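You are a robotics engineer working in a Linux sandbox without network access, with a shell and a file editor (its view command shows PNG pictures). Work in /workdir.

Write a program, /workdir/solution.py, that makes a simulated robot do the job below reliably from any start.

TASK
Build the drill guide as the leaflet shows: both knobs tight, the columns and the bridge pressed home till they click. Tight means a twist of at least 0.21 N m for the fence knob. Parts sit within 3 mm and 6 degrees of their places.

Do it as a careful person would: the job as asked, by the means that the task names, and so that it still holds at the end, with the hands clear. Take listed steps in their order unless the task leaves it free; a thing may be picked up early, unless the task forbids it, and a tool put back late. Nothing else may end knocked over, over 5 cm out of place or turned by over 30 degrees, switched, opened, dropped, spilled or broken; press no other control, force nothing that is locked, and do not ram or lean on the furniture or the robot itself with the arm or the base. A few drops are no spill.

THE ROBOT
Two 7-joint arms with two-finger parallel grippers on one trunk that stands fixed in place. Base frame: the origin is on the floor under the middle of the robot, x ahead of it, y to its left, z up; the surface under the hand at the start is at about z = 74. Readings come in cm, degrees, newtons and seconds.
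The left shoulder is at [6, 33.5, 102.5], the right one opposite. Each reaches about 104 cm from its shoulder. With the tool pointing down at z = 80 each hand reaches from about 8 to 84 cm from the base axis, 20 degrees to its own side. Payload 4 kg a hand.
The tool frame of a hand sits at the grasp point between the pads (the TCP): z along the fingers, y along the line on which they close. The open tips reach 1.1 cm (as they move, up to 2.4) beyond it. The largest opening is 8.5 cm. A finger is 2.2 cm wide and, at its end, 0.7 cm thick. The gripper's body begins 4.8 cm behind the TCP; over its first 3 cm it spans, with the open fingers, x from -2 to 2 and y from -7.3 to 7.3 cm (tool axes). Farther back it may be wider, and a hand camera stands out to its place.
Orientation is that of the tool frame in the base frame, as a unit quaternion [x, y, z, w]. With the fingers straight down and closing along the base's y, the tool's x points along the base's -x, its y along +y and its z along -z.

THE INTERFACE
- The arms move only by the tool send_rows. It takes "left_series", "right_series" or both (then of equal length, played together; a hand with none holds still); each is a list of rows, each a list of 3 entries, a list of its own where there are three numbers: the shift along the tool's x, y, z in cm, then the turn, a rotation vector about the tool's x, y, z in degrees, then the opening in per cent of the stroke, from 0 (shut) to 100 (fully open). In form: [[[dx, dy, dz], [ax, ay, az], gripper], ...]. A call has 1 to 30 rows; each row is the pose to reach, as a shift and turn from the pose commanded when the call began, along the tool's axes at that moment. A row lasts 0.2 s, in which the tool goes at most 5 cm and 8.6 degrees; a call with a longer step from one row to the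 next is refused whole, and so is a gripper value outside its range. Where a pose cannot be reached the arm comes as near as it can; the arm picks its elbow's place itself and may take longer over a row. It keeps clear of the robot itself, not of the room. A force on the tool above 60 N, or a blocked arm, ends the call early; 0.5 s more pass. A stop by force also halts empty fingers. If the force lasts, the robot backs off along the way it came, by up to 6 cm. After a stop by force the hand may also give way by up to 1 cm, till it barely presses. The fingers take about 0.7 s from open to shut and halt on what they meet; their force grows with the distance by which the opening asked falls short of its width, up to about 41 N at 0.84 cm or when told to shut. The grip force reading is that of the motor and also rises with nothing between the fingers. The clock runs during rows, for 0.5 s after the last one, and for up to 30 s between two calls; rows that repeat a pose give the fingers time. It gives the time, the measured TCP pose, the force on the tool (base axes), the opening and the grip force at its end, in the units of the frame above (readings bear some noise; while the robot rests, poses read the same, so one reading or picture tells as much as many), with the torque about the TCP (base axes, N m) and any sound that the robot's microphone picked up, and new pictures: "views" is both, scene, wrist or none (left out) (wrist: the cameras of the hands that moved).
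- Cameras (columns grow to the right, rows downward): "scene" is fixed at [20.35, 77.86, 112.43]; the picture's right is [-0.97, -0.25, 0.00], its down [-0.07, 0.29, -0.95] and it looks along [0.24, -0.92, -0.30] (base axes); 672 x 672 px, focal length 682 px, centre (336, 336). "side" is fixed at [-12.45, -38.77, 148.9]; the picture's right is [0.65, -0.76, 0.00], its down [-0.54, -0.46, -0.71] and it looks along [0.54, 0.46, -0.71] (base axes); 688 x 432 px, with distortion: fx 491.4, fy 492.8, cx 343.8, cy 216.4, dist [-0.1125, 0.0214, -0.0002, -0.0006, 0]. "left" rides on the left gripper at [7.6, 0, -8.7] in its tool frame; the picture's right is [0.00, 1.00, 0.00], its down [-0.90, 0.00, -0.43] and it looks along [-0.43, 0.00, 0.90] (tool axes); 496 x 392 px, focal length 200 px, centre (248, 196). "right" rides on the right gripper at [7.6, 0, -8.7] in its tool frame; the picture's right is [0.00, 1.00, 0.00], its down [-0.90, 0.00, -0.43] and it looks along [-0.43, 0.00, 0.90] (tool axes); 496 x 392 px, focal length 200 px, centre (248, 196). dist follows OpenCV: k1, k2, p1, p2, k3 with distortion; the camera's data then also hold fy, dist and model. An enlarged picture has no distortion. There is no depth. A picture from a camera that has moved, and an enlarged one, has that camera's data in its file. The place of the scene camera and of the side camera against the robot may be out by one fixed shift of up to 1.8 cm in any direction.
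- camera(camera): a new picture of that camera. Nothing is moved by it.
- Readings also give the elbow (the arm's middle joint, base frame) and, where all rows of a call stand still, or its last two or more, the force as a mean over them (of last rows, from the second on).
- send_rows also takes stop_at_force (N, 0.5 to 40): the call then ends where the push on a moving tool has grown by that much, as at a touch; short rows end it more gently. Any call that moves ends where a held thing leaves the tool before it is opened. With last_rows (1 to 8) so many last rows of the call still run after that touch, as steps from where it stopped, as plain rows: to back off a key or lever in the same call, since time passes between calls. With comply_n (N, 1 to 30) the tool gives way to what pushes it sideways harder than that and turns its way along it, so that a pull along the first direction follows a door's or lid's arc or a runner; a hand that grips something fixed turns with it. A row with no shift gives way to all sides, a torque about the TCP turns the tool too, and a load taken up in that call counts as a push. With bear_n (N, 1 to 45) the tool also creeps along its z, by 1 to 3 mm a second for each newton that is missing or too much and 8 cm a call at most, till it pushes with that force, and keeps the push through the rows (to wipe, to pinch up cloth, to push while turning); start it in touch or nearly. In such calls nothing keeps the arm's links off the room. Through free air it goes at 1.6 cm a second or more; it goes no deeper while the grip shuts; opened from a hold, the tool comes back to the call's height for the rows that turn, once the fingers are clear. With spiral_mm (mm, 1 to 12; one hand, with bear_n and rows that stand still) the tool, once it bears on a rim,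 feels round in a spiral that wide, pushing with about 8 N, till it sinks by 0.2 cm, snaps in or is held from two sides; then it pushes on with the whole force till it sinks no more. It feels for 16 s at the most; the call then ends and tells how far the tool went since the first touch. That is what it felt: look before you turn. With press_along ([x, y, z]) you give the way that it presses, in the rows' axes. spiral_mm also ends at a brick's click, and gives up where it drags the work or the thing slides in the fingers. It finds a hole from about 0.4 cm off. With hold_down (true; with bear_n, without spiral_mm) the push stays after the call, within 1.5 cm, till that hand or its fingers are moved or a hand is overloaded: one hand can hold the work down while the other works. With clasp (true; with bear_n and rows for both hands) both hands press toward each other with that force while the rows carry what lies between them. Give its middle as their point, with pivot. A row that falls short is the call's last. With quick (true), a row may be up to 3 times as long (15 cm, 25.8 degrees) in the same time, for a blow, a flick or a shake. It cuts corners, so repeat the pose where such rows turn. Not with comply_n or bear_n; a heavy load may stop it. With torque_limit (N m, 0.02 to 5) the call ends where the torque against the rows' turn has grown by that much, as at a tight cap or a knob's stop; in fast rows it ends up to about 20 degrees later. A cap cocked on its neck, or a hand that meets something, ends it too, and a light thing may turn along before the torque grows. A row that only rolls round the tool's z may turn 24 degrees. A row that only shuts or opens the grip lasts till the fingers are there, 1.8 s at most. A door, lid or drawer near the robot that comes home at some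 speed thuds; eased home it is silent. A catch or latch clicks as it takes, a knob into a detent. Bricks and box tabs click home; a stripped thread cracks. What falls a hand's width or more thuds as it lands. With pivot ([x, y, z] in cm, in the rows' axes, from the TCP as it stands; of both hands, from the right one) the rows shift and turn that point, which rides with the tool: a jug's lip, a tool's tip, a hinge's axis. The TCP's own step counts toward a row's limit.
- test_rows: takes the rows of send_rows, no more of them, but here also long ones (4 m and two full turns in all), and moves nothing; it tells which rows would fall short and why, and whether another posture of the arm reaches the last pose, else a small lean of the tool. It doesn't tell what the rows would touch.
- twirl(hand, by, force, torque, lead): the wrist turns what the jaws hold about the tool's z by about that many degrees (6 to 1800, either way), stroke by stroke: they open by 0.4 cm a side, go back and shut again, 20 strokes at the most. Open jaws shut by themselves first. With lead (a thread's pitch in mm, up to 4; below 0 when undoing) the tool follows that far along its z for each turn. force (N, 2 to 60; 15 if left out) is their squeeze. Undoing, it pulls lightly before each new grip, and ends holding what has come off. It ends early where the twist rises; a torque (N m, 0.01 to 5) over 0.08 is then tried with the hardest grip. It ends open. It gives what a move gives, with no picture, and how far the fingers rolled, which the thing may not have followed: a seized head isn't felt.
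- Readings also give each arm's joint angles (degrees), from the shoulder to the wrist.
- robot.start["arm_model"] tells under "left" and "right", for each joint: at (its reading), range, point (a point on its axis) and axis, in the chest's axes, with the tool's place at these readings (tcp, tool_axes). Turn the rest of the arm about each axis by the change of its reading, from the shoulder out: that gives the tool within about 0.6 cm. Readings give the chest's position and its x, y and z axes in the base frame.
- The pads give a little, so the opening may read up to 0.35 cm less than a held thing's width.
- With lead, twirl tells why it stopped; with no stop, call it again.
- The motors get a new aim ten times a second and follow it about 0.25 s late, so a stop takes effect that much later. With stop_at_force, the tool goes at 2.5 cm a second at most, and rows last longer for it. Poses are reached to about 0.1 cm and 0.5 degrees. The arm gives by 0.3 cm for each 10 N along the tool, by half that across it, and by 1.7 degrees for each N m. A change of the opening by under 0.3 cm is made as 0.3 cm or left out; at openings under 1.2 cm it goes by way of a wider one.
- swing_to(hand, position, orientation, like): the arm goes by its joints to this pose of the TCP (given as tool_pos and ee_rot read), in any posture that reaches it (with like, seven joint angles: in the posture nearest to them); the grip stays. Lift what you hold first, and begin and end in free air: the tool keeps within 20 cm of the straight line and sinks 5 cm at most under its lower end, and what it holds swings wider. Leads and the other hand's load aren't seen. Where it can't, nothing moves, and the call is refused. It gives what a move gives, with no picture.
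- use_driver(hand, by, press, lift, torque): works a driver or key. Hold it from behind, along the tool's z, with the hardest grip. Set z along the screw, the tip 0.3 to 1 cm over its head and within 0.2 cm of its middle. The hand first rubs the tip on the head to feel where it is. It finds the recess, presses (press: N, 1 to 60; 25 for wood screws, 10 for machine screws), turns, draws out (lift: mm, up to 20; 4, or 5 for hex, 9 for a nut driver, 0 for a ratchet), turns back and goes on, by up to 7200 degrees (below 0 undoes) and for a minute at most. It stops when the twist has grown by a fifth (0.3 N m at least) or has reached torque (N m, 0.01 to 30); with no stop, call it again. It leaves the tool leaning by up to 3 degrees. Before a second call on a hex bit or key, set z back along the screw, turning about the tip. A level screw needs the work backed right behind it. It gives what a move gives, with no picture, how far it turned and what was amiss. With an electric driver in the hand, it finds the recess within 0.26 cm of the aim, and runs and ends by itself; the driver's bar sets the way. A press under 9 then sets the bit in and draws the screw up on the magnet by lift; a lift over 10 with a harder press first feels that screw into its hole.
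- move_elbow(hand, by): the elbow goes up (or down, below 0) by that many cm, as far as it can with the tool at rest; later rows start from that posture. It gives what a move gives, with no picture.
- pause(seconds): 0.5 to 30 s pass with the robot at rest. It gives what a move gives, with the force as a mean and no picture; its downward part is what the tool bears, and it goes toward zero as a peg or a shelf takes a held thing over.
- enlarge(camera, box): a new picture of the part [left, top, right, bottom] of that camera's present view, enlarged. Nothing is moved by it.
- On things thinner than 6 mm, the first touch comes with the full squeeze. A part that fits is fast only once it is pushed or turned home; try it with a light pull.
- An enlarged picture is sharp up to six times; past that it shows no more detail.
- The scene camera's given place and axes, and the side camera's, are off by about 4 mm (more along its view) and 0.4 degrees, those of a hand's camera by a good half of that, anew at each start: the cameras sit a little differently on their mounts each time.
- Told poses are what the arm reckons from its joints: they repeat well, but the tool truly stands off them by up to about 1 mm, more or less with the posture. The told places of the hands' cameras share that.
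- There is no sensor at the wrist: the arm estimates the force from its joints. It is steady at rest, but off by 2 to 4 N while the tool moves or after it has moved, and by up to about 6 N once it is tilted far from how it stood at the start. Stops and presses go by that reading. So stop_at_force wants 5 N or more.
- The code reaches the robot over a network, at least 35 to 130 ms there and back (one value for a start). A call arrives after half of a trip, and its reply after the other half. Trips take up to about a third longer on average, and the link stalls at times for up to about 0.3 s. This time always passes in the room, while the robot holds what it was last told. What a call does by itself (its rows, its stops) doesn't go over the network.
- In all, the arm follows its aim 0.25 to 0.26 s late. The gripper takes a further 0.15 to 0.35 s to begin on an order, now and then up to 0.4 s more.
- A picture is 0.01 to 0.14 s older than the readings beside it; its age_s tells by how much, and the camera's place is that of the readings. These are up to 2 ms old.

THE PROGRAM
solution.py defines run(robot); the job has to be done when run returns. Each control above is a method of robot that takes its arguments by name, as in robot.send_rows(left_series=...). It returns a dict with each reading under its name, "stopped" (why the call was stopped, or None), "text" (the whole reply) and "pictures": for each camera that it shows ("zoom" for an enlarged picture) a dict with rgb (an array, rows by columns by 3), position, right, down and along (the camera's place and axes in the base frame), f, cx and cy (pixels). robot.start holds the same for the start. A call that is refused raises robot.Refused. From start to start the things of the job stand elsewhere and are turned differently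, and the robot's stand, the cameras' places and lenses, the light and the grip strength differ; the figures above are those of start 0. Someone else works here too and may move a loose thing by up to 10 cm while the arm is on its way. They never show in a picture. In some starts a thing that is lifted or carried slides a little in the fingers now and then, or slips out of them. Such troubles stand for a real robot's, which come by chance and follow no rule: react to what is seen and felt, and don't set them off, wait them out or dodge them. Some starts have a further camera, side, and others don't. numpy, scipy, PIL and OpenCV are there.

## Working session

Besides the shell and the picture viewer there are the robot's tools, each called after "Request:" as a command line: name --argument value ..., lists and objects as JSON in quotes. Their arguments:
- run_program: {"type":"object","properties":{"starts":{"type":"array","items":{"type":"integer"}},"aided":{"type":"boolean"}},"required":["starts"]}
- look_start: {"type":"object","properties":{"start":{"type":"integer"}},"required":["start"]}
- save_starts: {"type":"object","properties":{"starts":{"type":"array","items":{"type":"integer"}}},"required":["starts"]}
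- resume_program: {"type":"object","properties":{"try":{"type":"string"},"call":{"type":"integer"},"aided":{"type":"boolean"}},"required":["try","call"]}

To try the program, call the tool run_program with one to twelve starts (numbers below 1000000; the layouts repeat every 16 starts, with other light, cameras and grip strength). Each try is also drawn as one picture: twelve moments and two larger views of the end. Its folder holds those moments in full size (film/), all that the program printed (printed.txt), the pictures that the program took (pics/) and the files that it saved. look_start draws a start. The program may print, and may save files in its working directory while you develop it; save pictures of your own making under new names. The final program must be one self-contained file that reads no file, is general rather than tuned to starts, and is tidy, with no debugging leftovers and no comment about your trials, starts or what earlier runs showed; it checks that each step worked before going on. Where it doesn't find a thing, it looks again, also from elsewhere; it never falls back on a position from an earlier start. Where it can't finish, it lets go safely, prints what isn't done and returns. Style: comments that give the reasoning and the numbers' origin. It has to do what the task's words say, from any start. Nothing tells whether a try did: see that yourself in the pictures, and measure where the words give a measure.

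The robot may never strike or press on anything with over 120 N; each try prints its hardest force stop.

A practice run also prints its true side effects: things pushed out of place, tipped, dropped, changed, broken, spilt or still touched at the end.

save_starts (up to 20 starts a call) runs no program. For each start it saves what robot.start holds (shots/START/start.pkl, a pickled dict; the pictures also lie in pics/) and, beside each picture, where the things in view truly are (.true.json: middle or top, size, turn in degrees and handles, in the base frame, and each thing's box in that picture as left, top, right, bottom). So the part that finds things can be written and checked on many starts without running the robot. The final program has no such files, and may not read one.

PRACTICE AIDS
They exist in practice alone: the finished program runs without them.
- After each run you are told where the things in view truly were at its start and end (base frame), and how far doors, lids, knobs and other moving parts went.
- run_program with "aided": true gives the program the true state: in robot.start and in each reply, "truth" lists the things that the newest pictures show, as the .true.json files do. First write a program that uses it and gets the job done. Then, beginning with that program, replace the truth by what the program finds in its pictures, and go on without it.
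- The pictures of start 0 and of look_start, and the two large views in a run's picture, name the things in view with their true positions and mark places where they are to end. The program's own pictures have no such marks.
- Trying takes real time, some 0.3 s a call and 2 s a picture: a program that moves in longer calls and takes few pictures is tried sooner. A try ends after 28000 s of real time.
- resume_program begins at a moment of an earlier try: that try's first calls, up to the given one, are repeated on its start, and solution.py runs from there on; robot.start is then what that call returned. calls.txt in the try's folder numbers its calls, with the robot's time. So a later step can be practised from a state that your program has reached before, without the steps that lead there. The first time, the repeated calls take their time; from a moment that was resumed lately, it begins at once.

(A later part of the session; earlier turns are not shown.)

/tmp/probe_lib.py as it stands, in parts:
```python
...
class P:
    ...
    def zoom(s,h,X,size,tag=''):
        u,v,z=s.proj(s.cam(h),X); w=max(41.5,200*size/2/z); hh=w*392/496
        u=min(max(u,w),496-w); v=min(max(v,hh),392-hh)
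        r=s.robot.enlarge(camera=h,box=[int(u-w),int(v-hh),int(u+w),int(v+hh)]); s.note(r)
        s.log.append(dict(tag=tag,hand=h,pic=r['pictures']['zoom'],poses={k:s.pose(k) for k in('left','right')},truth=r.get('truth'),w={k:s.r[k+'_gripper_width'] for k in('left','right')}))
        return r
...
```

```bash
cd /workdir; grep -n "def feel" -A42 solution.py; grep -n "def let_go" -A40 solution.py; grep -n "def play_of" -A32 solution.py; grep -n "^STOP\b\|^STOP =" -A8 solution.py; grep -n "Step(STOP" -B2 -A3 solution.py; grep -n "LUG" solution.py
```

```text
1388:    def feel(self, goal, step=0.3, force=6.0):
1389-        """Goes slowly toward the goal. Tells whether it got there without a touch.
1390-
1391-        The force reading may jump in free air, so a touch counts once it has come twice at the same place.
1392-        """
1393-        stop = np.full(3, np.inf)
1394-        for _ in range(4):
1395-            arrived = self.play(leg(self.aim, goal, step=step, turn=2.0), stop_at_force=force)
1396-            self.check_hold()
1397-            if arrived or norm(self.aim[:3, 3] - stop) < 0.12:
1398-                break
1399-            stop = self.aim[:3, 3]
1400-        return arrived
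1401-
1402-    def press(self, force, **options):
1403-        """Pushes along the tool for two seconds."""
1404-        self.play([self.aim] * 10, bear_n=force, **options)
1405-
1406-    def has_lost(self):
1407-        return self.held is not None and self.width() < self.held_width - 0.6
1408-
1409-    def check_hold(self):
1410-        if self.has_lost():
1411-            raise Trouble(f"the {self.held.kind.name} has left the fingers")
1412-
1413-    def jaws(self, opening):
1414-        self.play([self.aim], [opening])
1415-
1416-    # -- looking
1417-
1418-    def view(self, picture):
1419-        return View(picture, self.lens, [(gripper(round(self.width(), 1)), self.pose())])
1420-
1421-    def snap(self, box):
1422-        return self.view(self.rig.call("enlarge", camera=self.name, box=[int(v) for v in box])["pictures"]["zoom"])
1423-
1424-    def look(self, points):
1425-        """A picture enlarged on the given points."""
1426-        q = apply(inv(self.pose() @ CAMERA @ self.lens.mount), points)
1427-        pixels = np.clip(PICTURE / 2 + FOCAL * q[:, :2] / np.maximum(q[:, 2:], 1), 0, PICTURE)
1428-        low, high = pixels.min(0), pixels.max(0)
1429-        size = PICTURE * np.clip(((high - low) / PICTURE).max(), 1 / 6, 1)  # no more detail past six times
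1430-        corner = np.clip((low + high - size) / 2, 0, PICTURE - size)
2176:    def let_go(self, hand, T):
2177-        """Opens the fingers and backs off. The part is then taken to be at T."""
2178-        self.bench.loose.append(Part(hand.held.kind, T))
2179-        hand.held = None
2180-        hand.jaws(hand.held_width + 2 * RELEASE_GAP)
2181-        hand.go(Space(self.bench).backed_off(hand.aim, hand.held_width, RELEASE_GAP))
2182-
2183-    def lay_down(self, hand, goal):
2184-        """Sets the held part down at a pose on the bench."""
2185-        # A holder is 4.5 deep at the most.
2186-        self.travel(hand, shifted(goal, (5 if tilt_of(goal) < 20 else 2) * UP) @ inv(hand.held.T))
2187-        middle = apply(hand.pose() @ hand.held.T, hand.held.kind.middle)
2188-        self.measure_hold(hand, [hand.look(around(middle, hand.held.kind.radius + 1))])
2189-        tool = goal @ inv(hand.held.T)
2190-        hand.go(shifted(tool, (hand.aim[2, 3] - tool[2, 3]) * UP))
2191-        hand.feel(shifted(tool, -0.1 * UP))
2192-        self.let_go(hand, hand.pose() @ hand.held.T)
2193-
2194-    def play_of(self, step, views, load):
2195-        """How far the step's mouths lie from where the guide as a whole puts them: its parts have some play."""
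2196-        bench, shifts = self.bench, []
2197-        for mouth, (kind, seat) in itertools.product(step.mouths, bench.built):
2198-            local, T = apply(inv(seat), mouth), bench.base @ seat
2199-            if kind in (COLUMN, CARRIAGE) and kind.shape.distance(local, False) < 0.05:
2200-                others = [body for body in bench.bodies() if not np.allclose(body[1], T)] + [load]
2201-                seen, _ = fit_pose(kind.shape, T, views, (0.1, 0.1, 0.01, 0.3, 0.3, 0.3), others, reaches=(0.12, 0.07))
2202-                shifts.append(apply(seen, local) - apply(T, local))
2203-        return np.clip(np.mean(shifts or [0 * UP], 0), -0.15, 0.15) * [1, 1, 0]
2204-
2205-    def insert(self, step, plan):
2206-        """Lines the held part up over its place by picture and lowers it by feel."""
2207-        hand, bench, kind = plan.hand, self.bench, step.kind
2208-        seat = inv(bench.base) @ plan.goal
2209-        rise, offset = step.entry - step.start[2, 3], 0 * UP
2210-
2211-        def tool_at(height):
2212-            return shifted(bench.base @ seat, offset + height * UP) @ inv(hand.held.T)
2213-
2214-        def above():
2215-            return hand.pose()[2, 3] - tool_at(0)[2, 3]
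2216-
2194:    def play_of(self, step, views, load):
2195-        """How far the step's mouths lie from where the guide as a whole puts them: its parts have some play."""
2196-        bench, shifts = self.bench, []
2197-        for mouth, (kind, seat) in itertools.product(step.mouths, bench.built):
2198-            local, T = apply(inv(seat), mouth), bench.base @ seat
2199-            if kind in (COLUMN, CARRIAGE) and kind.shape.distance(local, False) < 0.05:
2200-                others = [body for body in bench.bodies() if not np.allclose(body[1], T)] + [load]
2201-                seen, _ = fit_pose(kind.shape, T, views, (0.1, 0.1, 0.01, 0.3, 0.3, 0.3), others, reaches=(0.12, 0.07))
2202-                shifts.append(apply(seen, local) - apply(T, local))
2203-        return np.clip(np.mean(shifts or [0 * UP], 0), -0.15, 0.15) * [1, 1, 0]
2204-
2205-    def insert(self, step, plan):
2206-        """Lines the held part up over its place by picture and lowers it by feel."""
2207-        hand, bench, kind = plan.hand, self.bench, step.kind
2208-        seat = inv(bench.base) @ plan.goal
2209-        rise, offset = step.entry - step.start[2, 3], 0 * UP
2210-
2211-        def tool_at(height):
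2212-            return shifted(bench.base @ seat, offset + height * UP) @ inv(hand.held.T)
2213-
2214-        def above():
2215-            return hand.pose()[2, 3] - tool_at(0)[2, 3]
2216-
2217-        self.travel(hand, tool_at(rise + HOVER))
2218-        # The fits leave 0.5 mm of play, and the arm misses by up to 1. The picture is least sure along the
2219-        # tool's x, so further tries go that way first.
2220-        for aside in ((0, 0), (0, 0), (-0.1, 0), (0.1, 0), (0, 0.08), (0, -0.08), (-0.2, 0), (0.2, 0)):
2221-            T = hand.pose() @ hand.held.T
2222-            mouth = min(apply(bench.base, step.mouths), key=lambda p: norm(p - (hand.pose() @ CAMERA)[:3, 3]))
2223-            views = [hand.look(around([mouth, mouth + HOVER * UP], 2.4)),
2224-                     hand.look(np.vstack([around(mouth, 5), apply(T, np.vstack(kind.shape.corners()))]))]
2225-            if self.measure_hold(hand, views) < 0.15:
2226-                raise Trouble(f"the {kind.name} can't be made out in the fingers")
361:STOP = Kind("depth stop", "brass", Shape([disc(1.8, 4.5, 6.0), disc(0.8, 0, 4.5, paint=False)], step=0.2),
362-            [((0, 0, 5.25), 1.8, 1.5, ANY_WAY, 0)], ((0, 0), (0, 84), (0, 180)))
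363-BRIDGE = Kind("bridge", "black", Shape(
364-    [disc(2.7, 0, 1.6, 0, y) for y in (-5.5, 5.5)] + [bar((0, s * 5.5), (3.4, s * 3.4), 1.8, 0, 1.6) for s in (-1, 1)]
365-    + [bar((3.4, -3.4), (3.4, 3.4), 1.8, 0, 1.6)], [disc(1.45, 0, 1.0, 0, y) for y in (-5.5, 5.5)], step=0.3),
366-    # The grips on its ends are poor, but only they can turn it over, by way of standing it on its bow.
367-    [((3.4, 0, 0.8), 1.8, 1.6, ACROSS, 0)] + [((0, y, 0.8), 2.7, 1.6, (90, 270), 5) for y in (-5.5, 5.5)],
368-    BOTH_ENDS, ((0, -90),), twins=[((180, 0, 0), 1.6)])
369-# Large parts are sought first, so that they can't be taken for small ones; look-alikes go together.
1876-    Step(CARRIAGE, CARRIAGE_AT, COLUMN_TOP - 5.2, COLUMN_TOPS, 1.0),
1877-    Step(RING, COLUMN_AT[0] + LUG_TOP * UP, COLUMN_TOP, COLUMN_TOPS[0], 2.5),
1878:    Step(STOP, LUG_TOP - 4.5 * UP, LUG_TOP[2], LUG_TOP, 2.0),
1879-    Step(BRIDGE, (1.5, 0, COLUMN_TOP - 1.0), COLUMN_TOP, COLUMN_TOPS),
1880-]
1881-LEVEL = (0.02, 0.02)  # the base lies flat: its slack in degrees about x and y
326:LUG_AT = np.array([-2.8, 2.5, 0.0])  # in the carriage's frame
355:     bar((0, 0), LUG_AT[:2], 2.0, 7.0, 8.2), disc(2.05, 8.2, 8.47, paint=False), disc(1.05, 8.47, 10.8, paint=False)],
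356:    [disc(1.5, 5.2, 8.2, 0, y) for y in (-5.5, 5.5)] + [disc(0.88, 7.0, 8.2, *LUG_AT[:2])], step=0.3),
1838:LUG_TOP = CARRIAGE_AT + LUG_AT + 8.2 * UP
1877:    Step(RING, COLUMN_AT[0] + LUG_TOP * UP, COLUMN_TOP, COLUMN_TOPS[0], 2.5),
1878:    Step(STOP, LUG_TOP - 4.5 * UP, LUG_TOP[2], LUG_TOP, 2.0),
```

```bash
cd /workdir; cat dev/t53.py; cat dev/mk.sh; cat dev/x_resume.py; cat dev/mkstate.py; ls dev runs | tr '\n' ' '
```

```text
import glob,re,sys,cv2,numpy as np
run=sys.argv[1]; a,b=int(sys.argv[2]),int(sys.argv[3]); cols=int(sys.argv[4]) if len(sys.argv)>4 else 6
L=[l.split() for l in open('/workdir/runs/%s/calls.txt'%run)]
P=sorted((int(re.search(r'pics/(\d+)',f)[1]),f) for f in glob.glob('/workdir/runs/%s/pics/*.png'%run) if 'zoom' in f)
E=[l for l in L if l[3]=='enlarge']; assert len(E)==len(P),(len(E),len(P))
ims=[]
for l,(n,f) in zip(E,P):
    if a<=int(l[0])<=b:
        im=cv2.imread(f); im=cv2.resize(im,(240,190)); cv2.putText(im,'%s %ss'%(l[0],l[1]),(3,14),0,0.45,(0,255,255),1); ims.append(im)
while len(ims)%cols: ims.append(0*ims[0])
cv2.imwrite('/tmp/v.png',np.vstack([np.hstack(ims[i:i+cols]) for i in range(0,len(ims),cols)]))
#!/bin/bash
cd /workdir/dev; cat a_geom.py b_parts.py c_fit.py d_find.py e_arm.py f_plan.py g_knob.py g_job.py > /workdir/solution.py
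[ "$1" = final ] || cat z_dev.py $@ >> /workdir/solution.py
python -m py_compile /workdir/solution.py && wc -l /workdir/solution.py
import glob
def _run(robot):
    job = Job(robot); b = job.bench
    cands = [pickle.load(open(f, 'rb')) for f in glob.glob('/workdir/dev/cache/J_*.pkl')]
    d = min([c for c in cands if 'reading' in c], key=lambda c: sum(norm(np.subtract(c['reading'][k], robot.start[k])) for k in ('left_tool_pos', 'right_tool_pos')))
    K = {k.name: k for k in sum(FAMILIES, [])}
    b.table, b.base, b.board, b.floor, b.clutter = d['table'], d['base'], d['board'], d['floor'], d['clutter']
    b.fixed = [(globals()[n], T) for n, T in d['fixed']]; b.loose = [Part(K[n], T, s) for n, T, s in d['loose']]; b.built = [(K[n], T) for n, T in d['built']]
    for h, (m, g, aim, op) in zip(job.hands, d['hands']): h.lens.mount, h.lens.gains, h.aim, h.opening = m, g, aim, op
    job.active = job.hands[d['active']]
    try:
        for step in STEPS[len(b.built):][:NSTEPS]: job.do(step)
    except FAILURES as e: print('stopped', e)
    job.withdraw()
NSTEPS = 1
"""mkstate.py RUN CALL...: dumps the job's state after those calls to cache/J_run_call.pkl"""
import pickle, sys, numpy as np
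class Stop(BaseException): pass
run=sys.argv[1]; want=[int(a) for a in sys.argv[2:]]
start, log = pickle.load(open('/workdir/runs/%s/log.pkl' % run, 'rb'))
G = {'__name__': 'offline'}
exec(compile(open('/workdir/runs/%s/solution.py' % run).read(), 'sol', 'exec'), G)
G['_say'] = lambda *a: None
def dump(n):
    j=G['_S']['job']; b=j.bench; names = {id(G[n]): n for n in ('FIXTURES', 'TUB')}
    d=dict(start={k:v for k,v in start.items() if k!='pictures'}, reading={k:v for k,v in j.rig.reading.items() if k!='pictures'}, table=b.table, base=b.base.copy(), board=b.board, floor=b.floor, clutter=b.clutter, fixed=[(names[id(s)], T) for s, T in b.fixed], loose=[(p.kind.name, p.T, p.score) for p in b.loose], built=[(k.name, T) for k, T in b.built],
        hands=[(h.lens.mount,h.lens.gains,h.aim,h.opening) for h in j.hands], active=j.hands.index(j.active))
    pickle.dump(d,open('/workdir/dev/cache/J_%s_%d.pkl'%(run,n),'wb')); print('dumped',n,flush=True)
class R:
    class Refused(Exception): pass
    n = 0
    def __getattr__(s, name):
        def f(**k):
            if s.n in want: dump(s.n)
            if s.n >= max(want): raise Stop()
            nm, kk, rr = log[s.n]; s.n += 1
            assert nm == name, (s.n, nm, name)
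            return rr
        return f
r = R(); r.start = start
try: G['run'](r)
except Stop: pass
dev: M13left.pkl M13right.pkl a_geom.py b_parts.py bak1 bak2 bak3 bak4 c_fit.py cache d_find.py dv.py e_arm.py ed.py f_plan.py final_036.py g_job.py g_knob.py kin.py kin_body.py knobs.py lg.sh meas.py mk.sh mkset.py mkstate.py mont.py p12.py p_survey.py probe_lib.py replay.py t1.py t10.py t11.py t12.py t13.py t14.py t15.py t16.py t17.py t18.py t19.py t2.py t20.py t21.py t22.py t23.py t24.py t3.py t30.py t31.py t32.py t33.py t34.py t35.py t36.py t37.py t38.py t39.py t4.py t40.py t41.py t42.py t43.py t44.py t45.py t46.py t47.py t48.py t49.py t5.py t50.py t51.py t52.py t53.py t6.py t7.py t8.py t9.py t_cal.py t_dims.py turns.py x_drop.py x_nofence.py x_resume.py x_unwind.py z_dev.py  runs: 002_start13 003_start13 004_start13 005_start13 006_start13 007_start13 008_start13 009_start13 010_start13 011_start13 012_start13 013_start19 013_start21 013_start25 014_start16 014_start17 014_start18 014_start19 014_start20 014_start21 014_start23 014_start24 015_start22 015_start26 015_start27 015_start28 015_start30 015_start31 016_start0 017_start26 017_start30 018_start26 018_start29 018_start30 019_start29 020_start29 021_start0 021_start33 021_start34 021_start35 021_start36 021_start37 021_start38 021_start39 021_start40 021_start41 021_start43 021_start44 022_start41 023_start41 024_start29 024_start41 025_start36 026_start48 026_start49 026_start50 026_start51 026_start53 026_start56 027_start54 027_start58 027_start59 027_start60 027_start62 027_start63 028_start67 028_start68 028_start70 028_start74 028_start75 028_start76 029_start77 029_start78 029_start79 029_start83 029_start89 029_start92 030_start104 030_start79 030_start95 030_start96 030_start97 030_start98 031_start100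 031_start101 031_start102 031_start103 031_start106 031_start107 032_start103 033_start107 034_start102 034_start106 034_start108 034_start109 034_start110 034_start111 035_start200 035_start209 035_start211 035_start213 035_start220 035_start223 036_start224 036_start226 036_start228 036_start231 036_start233 036_start234 
```

```bash
cd /workdir; cat > dev/p_233.py <<'EOF'
import numpy as np
def run(robot):
    s = robot.start
    def show(r, tag):
        print(tag, r['stopped'] if 'stopped' in r else None, {k: r[k] for k in r if k.startswith(h) and 'joint' not in k and 'elbow' not in k}, flush=True)
    h = 'left' if s['left_gripper_width'] < s['right_gripper_width'] else 'right'
    print(s['text'])
    show(s, 'start')
    robot.enlarge(camera=h, box=[148, 120, 348, 278])
    robot.enlarge(camera=h, box=[98, 120, 398, 357])
    for i in range(8):
        r = robot.send_rows(**{h + '_series': [[[0, 0, 0.4], [0, 0, 0], 0]]}, stop_at_force=6)
        show(r, i)
        robot.enlarge(camera=h, box=[98, 120, 398, 357])
    robot.camera(camera='scene')
EOF
cp dev/p_233.py solution.py; grep -n "def play" -A48 dev/e_arm.py; grep -n "def grasp\|def grip\|def close\|def take\|def pick" -A34 dev/e_arm.py dev/g_job.py | head -150
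```

```text
212:    def play(self, poses, openings=None, **options):
213-        """Sends poses as rows. Tells whether they all ran."""
214-        openings = [self.opening] * len(poses) if openings is None else openings
215-        for first in range(0, len(poses), 30):
216-            steps = inv(self.aim) @ np.array(poses[first:first + 30])
217-            rows = [[T[:3, 3].tolist(), rotvec(T[:3, :3]).tolist(), float(np.clip(100 * w / STROKE, 0, 100))]
218-                    for T, w in zip(steps, openings[first:])]
219-            reply = self.rig.call("send_rows", **{f"{self.name}_series": rows}, **options)
220-            self.aim, self.opening = poses[first + len(rows) - 1], openings[first + len(rows) - 1]
221-            cut = bool(reply["stopped"]) or "out of reach" in reply["text"]
222-            if cut or "bear_n" in options:
223-                self.aim = self.pose()
224-            if cut:
225-                return False
226-        return True
227-
228-    def fly(self, poses, openings=None):
229-        """Plays poses through free air and makes sure that the tool got there."""
230-        arrived = self.play(poses + poses[-1:], openings and openings + openings[-1:])
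231-        self.check_hold()
232-        if not arrived:
233-            self.mishaps.append(poses[-1])
234-            self.balks += 1
235-            raise Trouble(f"the {self.name} hand stopped on its way ({self.rig.reading['stopped'] or 'out of reach'})")
236-        # After a press the robot's own aim differs from ours; in free air the tool's pose shows it.
237-        if not near(self.pose(), self.aim, 0.25, 1.2):
238-            self.aim = self.pose()
239-            self.play(leg(self.aim, poses[-1]) + poses[-1:])
240-
241-    def cruise(self, poses, openings):
242-        """Flies a long way. As the tool rolls the elbow wanders, so it is put back up after the move.
243-
244-        Where a stray elbow could stretch the wrist and flip it over, this is done every few rows.
245-        """
246-        bend = min(self.joints(np.array(poses), swivel)[2].min() for swivel in range(-60, 91, 30))
247-        rows, stray = (5, 35) if bend < 15 else (len(poses), 50)
248-        balks = self.balks
249-        try:
250-            for first in range(0, len(poses), rows):
251-                self.fly(poses[first:first + rows], openings[first:first + rows])
252-                if abs(self.swivel() - 10) > stray:
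253-                    self.rig.call("move_elbow", hand=self.name, by=25)
254-                    self.fly([self.aim])
255-        except Trouble:
256-            if self.balks > balks:
257-                self.retrace(poses)
258-            raise
259-        self.balks = 0
260-
dev/e_arm.py:64:def gripper(width):
dev/e_arm.py-65-    """What of the gripper stands in its camera's view."""
dev/e_arm.py-66-    return Shape(finger_boxes(width, 0) + HAND_BODY[:2])
dev/e_arm.py-67-
dev/e_arm.py-68-
dev/e_arm.py-69-class Trouble(Exception):
dev/e_arm.py-70-    """A step did not go as planned; the text says what was seen or felt."""
dev/e_arm.py-71-
dev/e_arm.py-72-
dev/e_arm.py-73-# Pictures that show nothing of use leave a fit without edges, which numpy or OpenCV then refuses.
dev/e_arm.py-74-FAILURES = Trouble, ValueError, IndexError, cv2.error
dev/e_arm.py-75-
dev/e_arm.py-76-
dev/e_arm.py-77-@contextlib.contextmanager
dev/e_arm.py-78-def reported():
dev/e_arm.py-79-    """For a step whose failure is no reason to stop."""
dev/e_arm.py-80-    try:
dev/e_arm.py-81-        yield
dev/e_arm.py-82-    except FAILURES as trouble:
dev/e_arm.py-83-        print(f"  {trouble}")
dev/e_arm.py-84-
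dev/e_arm.py-85-
dev/e_arm.py-86-def aimed(lean, spin):
dev/e_arm.py-87-    """The tool's rotation when it is spun about its axis and then leant (a level rotation vector)."""
dev/e_arm.py-88-    return rot(lean) @ rot_z(spin) @ DOWN
dev/e_arm.py-89-
dev/e_arm.py-90-
dev/e_arm.py-91-def lean_and_spin(R):
dev/e_arm.py-92-    leant = rot_between(-UP, R[:, 2])
dev/e_arm.py-93-    return rotvec(leant), yaw_of(leant.T @ R @ DOWN)
dev/e_arm.py-94-
dev/e_arm.py-95-
dev/e_arm.py-96-def leg(a, b, winding=0, bow=1, step=3.5, turn=8.0):
dev/e_arm.py-97-    """Poses after a up to b, a row apart.
dev/e_arm.py-98-
--
dev/g_job.py:284:    def take(self, part, plan):
dev/g_job.py-285-        hand, kind, opening = plan.hand, part.kind, plan.width + 2 * plan.gap
dev/g_job.py-286-        # It stops with the tips short of the part, to look whether the part is still there.
dev/g_job.py-287-        skin = apply(inv(plan.grasp), kind.shape.skin()[0])
dev/g_job.py-288-        top = skin[(abs(skin[:, 0]) < 2) & (abs(skin[:, 1]) < 4), 2].min()
dev/g_job.py-289-        short = np.clip(tip_of(plan.width) - top + 1.5, 3, 7)
dev/g_job.py-290-        self.travel(hand, Space(self.bench).backed_off(part.T @ plan.grasp, plan.width, plan.gap, short), opening)
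dev/g_job.py-291-        view, others = hand.look(around(part.middle, kind.radius + 1)), self.bench.bodies([part])
dev/g_job.py-292-        # Either its edges or its colour may tell: metal looks dull from some sides, and a coil has no clean edge.
dev/g_job.py-293-        slack = (0.15, 0.15, 0.1, 2, 2, 2)
dev/g_job.py-294-        if (fit_pose(kind.shape, part.T, [view], slack, others)[1] < 0.5
dev/g_job.py-295-                and scored(kind, part.T, [view], others, slack).score < 0.4 * min(part.score, 0.5)):
dev/g_job.py-296-            raise Trouble(f"the {kind.name} is no longer where it was seen")
dev/g_job.py-297-        views = [view] + [v for v in self.views if v.lens is hand.lens]
dev/g_job.py-298-        part.T, _ = fit_pose(kind.shape, part.T, views, (0.15, 0.15, 0.04, 1, 1, 2), others, reaches=(0.15, 0.1, 0.07))
dev/g_job.py-299-        tool = part.T @ plan.grasp
dev/g_job.py-300-        hand.go(tool @ pose(-3 * UP))
dev/g_job.py-301-        if not hand.feel(tool, 0.4):
dev/g_job.py-302-            if norm(hand.pose()[:3, 3] - tool[:3, 3]) > 0.4:
dev/g_job.py-303-                raise Trouble(f"the fingers met something on their way to the {kind.name}")
dev/g_job.py-304-            hand.go(hand.aim @ pose(-0.08 * UP))
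dev/g_job.py-305-        hand.jaws(0.0)
dev/g_job.py-306-        if not -0.45 < hand.width() - plan.width < 0.35:
dev/g_job.py-307-            hand.jaws(opening)
dev/g_job.py-308-            raise Trouble(f"the fingers closed to {hand.width():.1f} cm, not on the {kind.name}")
dev/g_job.py-309-        # The pads have brought the part into their middle and square to them.
dev/g_job.py-310-        T = inv(hand.pose()) @ part.T
dev/g_job.py-311-        T[1] = inv(plan.grasp)[1]
dev/g_job.py-312-        u, _, vt = np.linalg.svd(T[:3, :3])
dev/g_job.py-313-        hand.held, hand.held_width, hand.source = Part(kind, pose(T[:3, 3], u @ vt)), hand.width(), part.T
dev/g_job.py-314-        self.bench.loose.remove(part)
dev/g_job.py-315-        # What stands upright may be in a holder and goes straight up; what lies may be under an edge.
dev/g_job.py-316-        hand.go(shifted(hand.aim, 2 * UP) if tilt_of(part.T) < 20 else hand.aim @ pose(-2 * UP))
dev/g_job.py-317-
dev/g_job.py-318-    def drag(self, part):
```

Request:
resume_program --try "036_start233" --call 805

```text
start 233: the program ran to its end; ended at 1838 s after 19 calls; force stops 0; side effects: dg rod is still touched; picture: runs/037_start233/film.png
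truly, at the start (base frame, cm): drill bush middle [35.8, 31.1, 75.1], turned -92.0 degrees; edge fence middle [37.6, -3.0, 76.5], turned -90.0 degrees; spring seat middle [45.2, 25.9, 75.7], turned -27.0 degrees; return spring middle [54.2, 19.0, 78.2], turned 11.0 degrees; spring seat middle [41.6, 16.2, 75.7], turned 118.0 degrees; return spring middle [50.0, 21.1, 78.2], turned -179.0 degrees; guide carriage middle [62.9, -23.9, 80.6], turned -5.0 degrees; depth stop middle [63.3, -16.6, 78.2], turned 82.0 degrees; stop ring middle [64.1, 10.5, 75.8], turned -135.0 degrees; fence knob middle [67.1, 6.5, 75.4], turned -80.0 degrees; guide column middle [61.5, 22.0, 83.5], turned 90.0 degrees; fence knob middle [34.9, -26.0, 76.2], turned -96.0 degrees; guide column middle [61.5, 15.5, 83.5], turned 90.0 degrees; top bridge middle [48.8, -23.0, 76.0], turned -90.0 degrees; blue work t-shirt middle [54.9, 40.7, 79.0], its own corners (two of the hem, then the upper outer ends) [[50.6, 30.8, 74.6], [52.4, 34.0, 74.5], [58.9, 31.0, 77.4], [57.4, 31.0, 74.8]], the middle of its top edge [57.0, 46.6, 82.2], 12% lying open; grey laundry tub middle [55.5, 41.0, 78.2], turned -90.0 degrees
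truly, at the end (base frame, cm): drill bush middle [54.2, -3.1, 76.4], turned 112.0 degrees; edge fence middle [48.0, -2.8, 76.5], turned -93.0 degrees; spring seat middle [54.5, 2.4, 79.5], turned 59.0 degrees; return spring middle [53.9, -8.6, 83.0], turned 173.0 degrees; spring seat middle [53.9, -8.6, 79.5], turned 86.0 degrees; return spring middle [54.5, 2.3, 83.0], turned 68.0 degrees; guide carriage middle [53.4, -3.0, 86.3], turned -93.0 degrees; depth stop middle [49.3, -0.1, 88.6], turned -134.0 degrees; stop ring middle [53.9, -8.6, 89.6], turned -48.0 degrees; fence knob middle [48.2, -6.3, 78.6], turned 102.0 degrees; guide column middle [54.5, 2.4, 84.7], turned -64.0 degrees; fence knob middle [48.6, 0.7, 78.6], turned 119.0 degrees; guide column middle [53.9, -8.6, 84.7], turned -57.0 degrees; top bridge middle [48.9, -23.0, 76.0], turned -90.0 degrees; guide base middle [52.7, -3.0, 77.1], turned -93.0 degrees; guide parts board middle [49.2, -3.0, 78.0], turned -90.0 degrees
left_elbow: [18.89, 35.21, 142.51]
right_tool_pos: [52.15, -0.23, 94.93]
right_ee_rot: [0.019, 0.976, 0.003, -0.219]
right_force: [0.4, -2.7, -3.0]
right_moment: [0.17, 0.46, -0.08]
right_gripper_width: 1.79
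right_grip_force: 35.1
right_joint angles: [18.8, 64.1, -45.1, 31.5, 21.7, 110.5, 133.6]
right_elbow: [41.89, -21.5, 121.18]
right joints allow a turn about the tool's z of: [330.0, -40.0]
chest position: [-0.0, -0.02, 102.48]
chest axes: [[1.0, 0.0, 0.0], [0.0, 1.0, 0.0], [0.0, 0.0, 1.0]]
start None {'right_tool_pos': [52.15, -0.23, 94.93], 'right_ee_rot': [0.019, 0.976, 0.003, -0.219], 'right_force': [0.4, -2.7, -3.0], 'right_moment': [0.17, 0.46, -0.08], 'right_gripper_width': 1.79, 'right_grip_force': 35.1}
0 None {'right_tool_pos': [51.97, -0.19, 94.64], 'right_ee_rot': [0.019, 0.976, 0.004, -0.218], 'right_force': [-2.3, -2.3, -2.6], 'right_moment': [0.14, 0.1, -0.1], 'right_gripper_width': 1.79, 'right_grip_force': 34.7}
1 None {'right_tool_pos': [51.83, -0.29, 94.26], 'right_ee_rot': [0.019, 0.976, 0.003, -0.219], 'right_force': [0.0, -0.9, -1.9], 'right_moment': [-0.05, 0.34, 0.03], 'right_gripper_width': 1.79, 'right_grip_force': 35.1}
2 None {'right_tool_pos': [51.68, -0.25, 93.83], 'right_ee_rot': [0.019, 0.976, 0.003, -0.219], 'right_force': [0.2, -1.8, -2.1], 'right_moment': [0.03, 0.32, -0.02], 'right_gripper_width': 1.79, 'right_grip_force': 35.3}
3 None {'right_tool_pos': [51.49, -0.24, 93.43], 'right_ee_rot': [0.019, 0.976, 0.003, -0.219], 'right_force': [0.9, -2.6, -2.7], 'right_moment': [0.18, 0.42, -0.04], 'right_gripper_width': 1.79, 'right_grip_force': 34.8}
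4 None {'right_tool_pos': [51.34, -0.21, 93.13], 'right_ee_rot': [0.019, 0.976, 0.003, -0.219], 'right_force': [-1.3, -2.4, -1.7], 'right_moment': [0.18, 0.07, -0.09], 'right_gripper_width': 1.79, 'right_grip_force': 34.4}
5 None {'right_tool_pos': [51.15, -0.2, 92.78], 'right_ee_rot': [0.019, 0.976, 0.003, -0.219], 'right_force': [1.1, -2.4, -2.1], 'right_moment': [0.16, 0.43, -0.14], 'right_gripper_width': 1.79, 'right_grip_force': 35.6}
6 None {'right_tool_pos': [50.94, -0.18, 92.45], 'right_ee_rot': [0.019, 0.976, 0.004, -0.219], 'right_force': [1.4, -4.0, -2.8], 'right_moment': [0.39, 0.56, -0.19], 'right_gripper_width': 1.79, 'right_grip_force': 34.9}
7 None {'right_tool_pos': [50.78, -0.17, 91.98], 'right_ee_rot': [0.019, 0.975, 0.003, -0.22], 'right_force': [-0.2, -4.0, -3.7], 'right_moment': [0.39, 0.34, -0.12], 'right_gripper_width': 1.79, 'right_grip_force': 34.6}
```

```bash
cd /workdir; cp dev/final_036.py solution.py; ls runs/037_start233/pics; python3 - <<'EOF'
import cv2,glob,numpy as np
fs=sorted(glob.glob('/workdir/runs/037_start233/pics/*zoom.png'))
ims=[cv2.resize(cv2.imread(f),(396,313)) for f in fs]
while len(ims)%4: ims.append(0*ims[0])
cv2.imwrite('/tmp/v.png',np.vstack([np.hstack(ims[i:i+4]) for i in range(0,len(ims),4)]))
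EOF
```

```text
861_zoom.json
861_zoom.png
862_zoom.json
862_zoom.png
864_zoom.json
864_zoom.png
866_zoom.json
866_zoom.png
868_zoom.json
868_zoom.png
870_zoom.json
870_zoom.png
872_zoom.json
872_zoom.png
874_zoom.json
874_zoom.png
876_zoom.json
876_zoom.png
878_zoom.json
878_zoom.png
879_scene.json
879_scene.png
```

View /tmp/v.png

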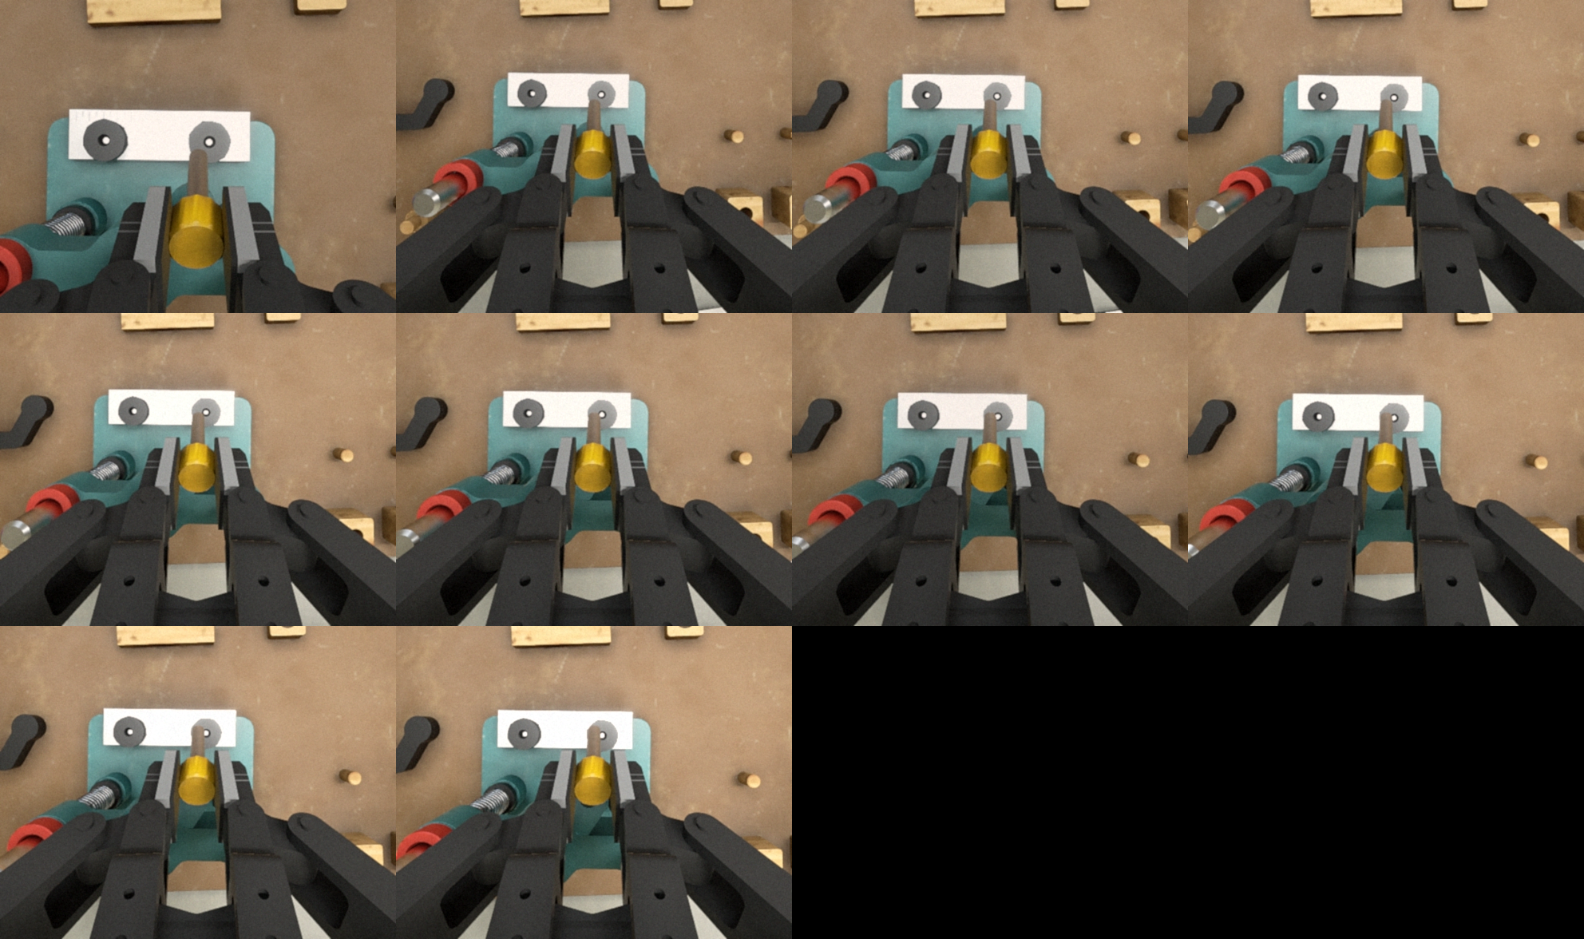

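```bash
cd /workdir; export OMP_NUM_THREADS=1; grep -n "def measure_hold" -A42 solution.py; grep -n "def fit_pose" -A62 solution.py; grep -n "def scored" -A30 solution.py; grep -n "measure_hold" solution.py; for n in 848 850 856 857; do cat runs/036_start233/pics/${n}_zoom.json; echo; done; ls runs/036_start233/pics | grep png | awk -F_ '$1>=840 && $1<=880' | tr '\n' ' '
```

```text
2159:    def measure_hold(self, hand, views):
2160-        """Fits the part in the fingers.
2161-
2162-        One viewpoint tells its depth poorly, so its height in the fingers is trusted unless it has plainly slid.
2163-        """
2164-        held, tool, others = hand.held, hand.pose(), self.bench.bodies()
2165-        shape, T, axes = held.kind.shape, tool @ held.T, tool[:3, :3]
2166-        firm, borne = fit_pose(shape, T, views, (0.15, 0.05, 0.05, 0.7, 2, 1), others, axes)
2167-        fits = [(firm, 1.2 * borne + 0.02)]
2168-        # A long part that doesn't fit may also have swung about the middle of the pads.
2169-        for turn in (0, -16, 16) if borne < PLAIN and held.kind.radius > 4 else (0,):
2170-            swung = nudged(T, np.append(0 * UP, turn * axes[:, 1]), apply(tool, UP))
2171-            slid, _ = settle(shape, swung, views, (0.5, 0.08, 1.0, 1, 15, 1.5), others, axes)
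2172-            fits.append(fit_pose(shape, slid, views, (0.15, 0.05, 0.6, 0.7, 10, 1), others, axes, prior=swung))
2173-        held.T = inv(tool) @ max(fits, key=lambda fit: fit[1])[0]
2174-        return max([borne] + [fit[1] for fit in fits[1:]])
2175-
2176-    def let_go(self, hand, T):
2177-        """Opens the fingers and backs off. The part is then taken to be at T."""
2178-        self.bench.loose.append(Part(hand.held.kind, T))
2179-        hand.held = None
2180-        hand.jaws(hand.held_width + 2 * RELEASE_GAP)
2181-        hand.go(Space(self.bench).backed_off(hand.aim, hand.held_width, RELEASE_GAP))
2182-
2183-    def lay_down(self, hand, goal):
2184-        """Sets the held part down at a pose on the bench."""
2185-        # A holder is 4.5 deep at the most.
2186-        self.travel(hand, shifted(goal, (5 if tilt_of(goal) < 20 else 2) * UP) @ inv(hand.held.T))
2187-        middle = apply(hand.pose() @ hand.held.T, hand.held.kind.middle)
2188-        self.measure_hold(hand, [hand.look(around(middle, hand.held.kind.radius + 1))])
2189-        tool = goal @ inv(hand.held.T)
2190-        hand.go(shifted(tool, (hand.aim[2, 3] - tool[2, 3]) * UP))
2191-        hand.feel(shifted(tool, -0.1 * UP))
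2192-        self.let_go(hand, hand.pose() @ hand.held.T)
2193-
2194-    def play_of(self, step, views, load):
2195-        """How far the step's mouths lie from where the guide as a whole puts them: its parts have some play."""
2196-        bench, shifts = self.bench, []
2197-        for mouth, (kind, seat) in itertools.product(step.mouths, bench.built):
2198-            local, T = apply(inv(seat), mouth), bench.base @ seat
2199-            if kind in (COLUMN, CARRIAGE) and kind.shape.distance(local, False) < 0.05:
2200-                others = [body for body in bench.bodies() if not np.allclose(body[1], T)] + [load]
2201-                seen, _ = fit_pose(kind.shape, T, views, (0.1, 0.1, 0.01, 0.3, 0.3, 0.3), others, reaches=(0.12, 0.07))
623:def fit_pose(shape, T, views, slack, others=(), axes=np.eye(3), reaches=(0.25, 0.15, 0.1, 0.07), prior=None):
624-    """Moves T till the shape's edges lie on those in the views.
625-
626-    slack: how far T (or the prior) may be out, in cm along and degrees about the three `axes`.
627-    Gives the pose and its support.
628-    """
629-    centre = shape.skin()[0].mean(0)
630-    prior = T if prior is None else prior
631-    basis = np.kron(np.eye(2), axes)
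632-    stiffness = basis @ np.diag(1 / np.maximum(slack, 1e-3) ** 2) @ basis.T
633-    for round_, reach in enumerate(reaches):
634-        if round_ % 2 == 0:
635-            edges = edges_in(shape, T, views, others)
636-        if not edges:
637-            return prior, 0.0
638-        for e in edges:
639-            e.match(T, reach)
640-        for _ in range(3):
641-            pivot, H = apply(T, centre), stiffness.copy()
642-            g = stiffness @ np.append(apply(prior, centre) - pivot, rotvec(prior[:3, :3] @ T[:3, :3].T))
643-            for e in edges:
644-                miss, weight, J = e.misses(T, pivot, reach)
645-                H += J.T @ (J * weight[:, None])
646-                g += J.T @ (weight * miss)
647-            T = nudged(T, np.linalg.solve(H, g), pivot)
648-    return T, support(edges)
649-
650-
651-def calibrate(views, T, height_slack):
652-    """Finds the base's pose together with the cameras' true seats, from views of it from several sides."""
653-    height = T[2, 3]
654-    lenses = list(dict.fromkeys(view.lens for view in views))
655-    # The base lies level; a hand camera sits some 3 mm and 0.3 degrees off its told place.
656-    stiffness = 1 / np.array([9, 9, height_slack, 0.01, 0.01, 9] + [0.3] * 6 * len(lenses)) ** 2
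657-    for reach in (0.7, 0.5, 0.35, 0.25, 0.15, 0.1, 0.07):
658-        edges = edges_in(BASE.shape, T, views, ())
659-        for e in edges:
660-            e.match(T, reach)
661-        for _ in range(3):
662-            off = [(T[2, 3] - height) * UP, rotvec(T[:3, :3]) * [1, 1, 0]]
663-            off += [v for lens in lenses for v in (lens.mount[:3, 3], rotvec(lens.mount[:3, :3]))]
664-            H, g = np.diag(stiffness), -stiffness * np.concatenate(off)
665-            for e in edges:
666-                miss, weight, on_base = e.misses(T, T[:3, 3], reach)
667-                J, first = np.zeros((len(miss), len(g))), 6 + 6 * lenses.index(e.view.lens)
668-                world, _, pull = e.pulls(T)
669-                J[:, :6] = on_base
670-                J[:, first:first + 6] = -rates(world, pull, e.view.eye) @ np.kron(np.eye(2), e.view.frame[:3, :3])
671-                H += J.T @ (J * weight[:, None])
672-                g += J.T @ (weight * miss)
673-            step = np.linalg.solve(H, g).reshape(-1, 6)
674-            T = nudged(T, step[0], T[:3, 3])
675-            for lens, change in zip(lenses, step[1:]):
676-                lens.mount = lens.mount @ pose(change[:3], rot(change[3:]))
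677-    return T, support(edges)
678-
679-
680-# ---------------------------------------------------------------------------
681-# Maps of the bench, and finding things on it
682-# ---------------------------------------------------------------------------
683-
684-PLAIN, FAINT = 0.42, 0.12  # parts score 0.35 to 0.8 in the pictures, and other things under 0.3
685-LAYER = 0.6  # between the heights at which views are laid over one another
846:def scored(kind, T, views, others, slack):
847-    """Fits a part, and scores it from 0 to 1 by both edges and colour."""
848-    T, borne = fit_pose(kind.shape, T, views, slack, others)
849-    if kind is BRIDGE:  # turned over, it differs only in showing its sockets
850-        own, turned = (bores_seen(kind.shape, twin, views, others) for twin in T @ kind.twins)
851-        borne *= ramp(turned - own, 0.7, 0.1)
852-    if kind is COLUMN and abs(T[2, 2]) > 0.95:  # upright it has no colour of its own, and counts as middling
853-        return Part(kind, T, borne * np.sqrt(0.6))
854-    like = likeness(kind, T, views, others)
855-    # The streak on a lying column is plain, but its borders are soft.
856-    return Part(kind, T, like * np.sqrt(borne) if kind is COLUMN else borne * np.sqrt(like))
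857-
858-
859-class Part:
860-    def __init__(self, kind, T, score=1.0):
861-        self.kind, self.T, self.score = kind, T, score
862-
863-    @property
864-    def body(self):
865-        return self.kind.shape, self.T
866-
867-    @property
868-    def middle(self):
869-        return apply(self.T, self.kind.middle)
870-
871-    def overlaps(self, other):
872-        mine = spread(apply(self.T, self.kind.shape.skin()[0]), 200)
873-        return (other.kind.shape.distance(apply(inv(other.T), mine), False) < 0.05).mean() > 0.15
874-
875-
876-class Search:
2159:    def measure_hold(self, hand, views):
2188:        self.measure_hold(hand, [hand.look(around(middle, hand.held.kind.radius + 1))])
2225:            if self.measure_hold(hand, views) < 0.15:
{"position": [55.83, -16.6, 95.9], "right": [-0.0089, 0.9999, -0.0078], "down": [0.7284, 0.0118, 0.685], "along": [0.6851, 0.0004, -0.7284], "f": 390.9, "cx": 253.9, "cy": 382.7, "age_s": 0.048}
{"position": [69.56, -11.73, 93.72], "right": [0.5948, -0.8039, 0.0028], "down": [-0.7246, -0.5346, 0.4348], "along": [-0.348, -0.2607, -0.9005], "f": 589.9, "cx": 273.1, "cy": 162.1, "age_s": 0.042}
{"position": [43.84, -0.19, 105.72], "right": [0.0435, 0.9991, 0.0008], "down": [0.8993, -0.0396, 0.4355], "along": [0.4351, -0.0182, -0.9002], "f": 1196.1, "cx": 268.9, "cy": 210.9, "age_s": 0.042}
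{"position": [43.84, -0.19, 105.72], "right": [0.0437, 0.9991, 0.0008], "down": [0.8993, -0.0397, 0.4354], "along": [0.4351, -0.0183, -0.9002], "f": 664.9, "cx": 259.6, "cy": 202.6, "age_s": 0.026}
840_zoom.png 842_zoom.png 844_zoom.png 846_zoom.png 848_zoom.png 850_zoom.png 856_zoom.png 857_zoom.png 870_zoom.png 872_zoom.png 875_zoom.png 877_zoom.png 879_zoom.png 
```

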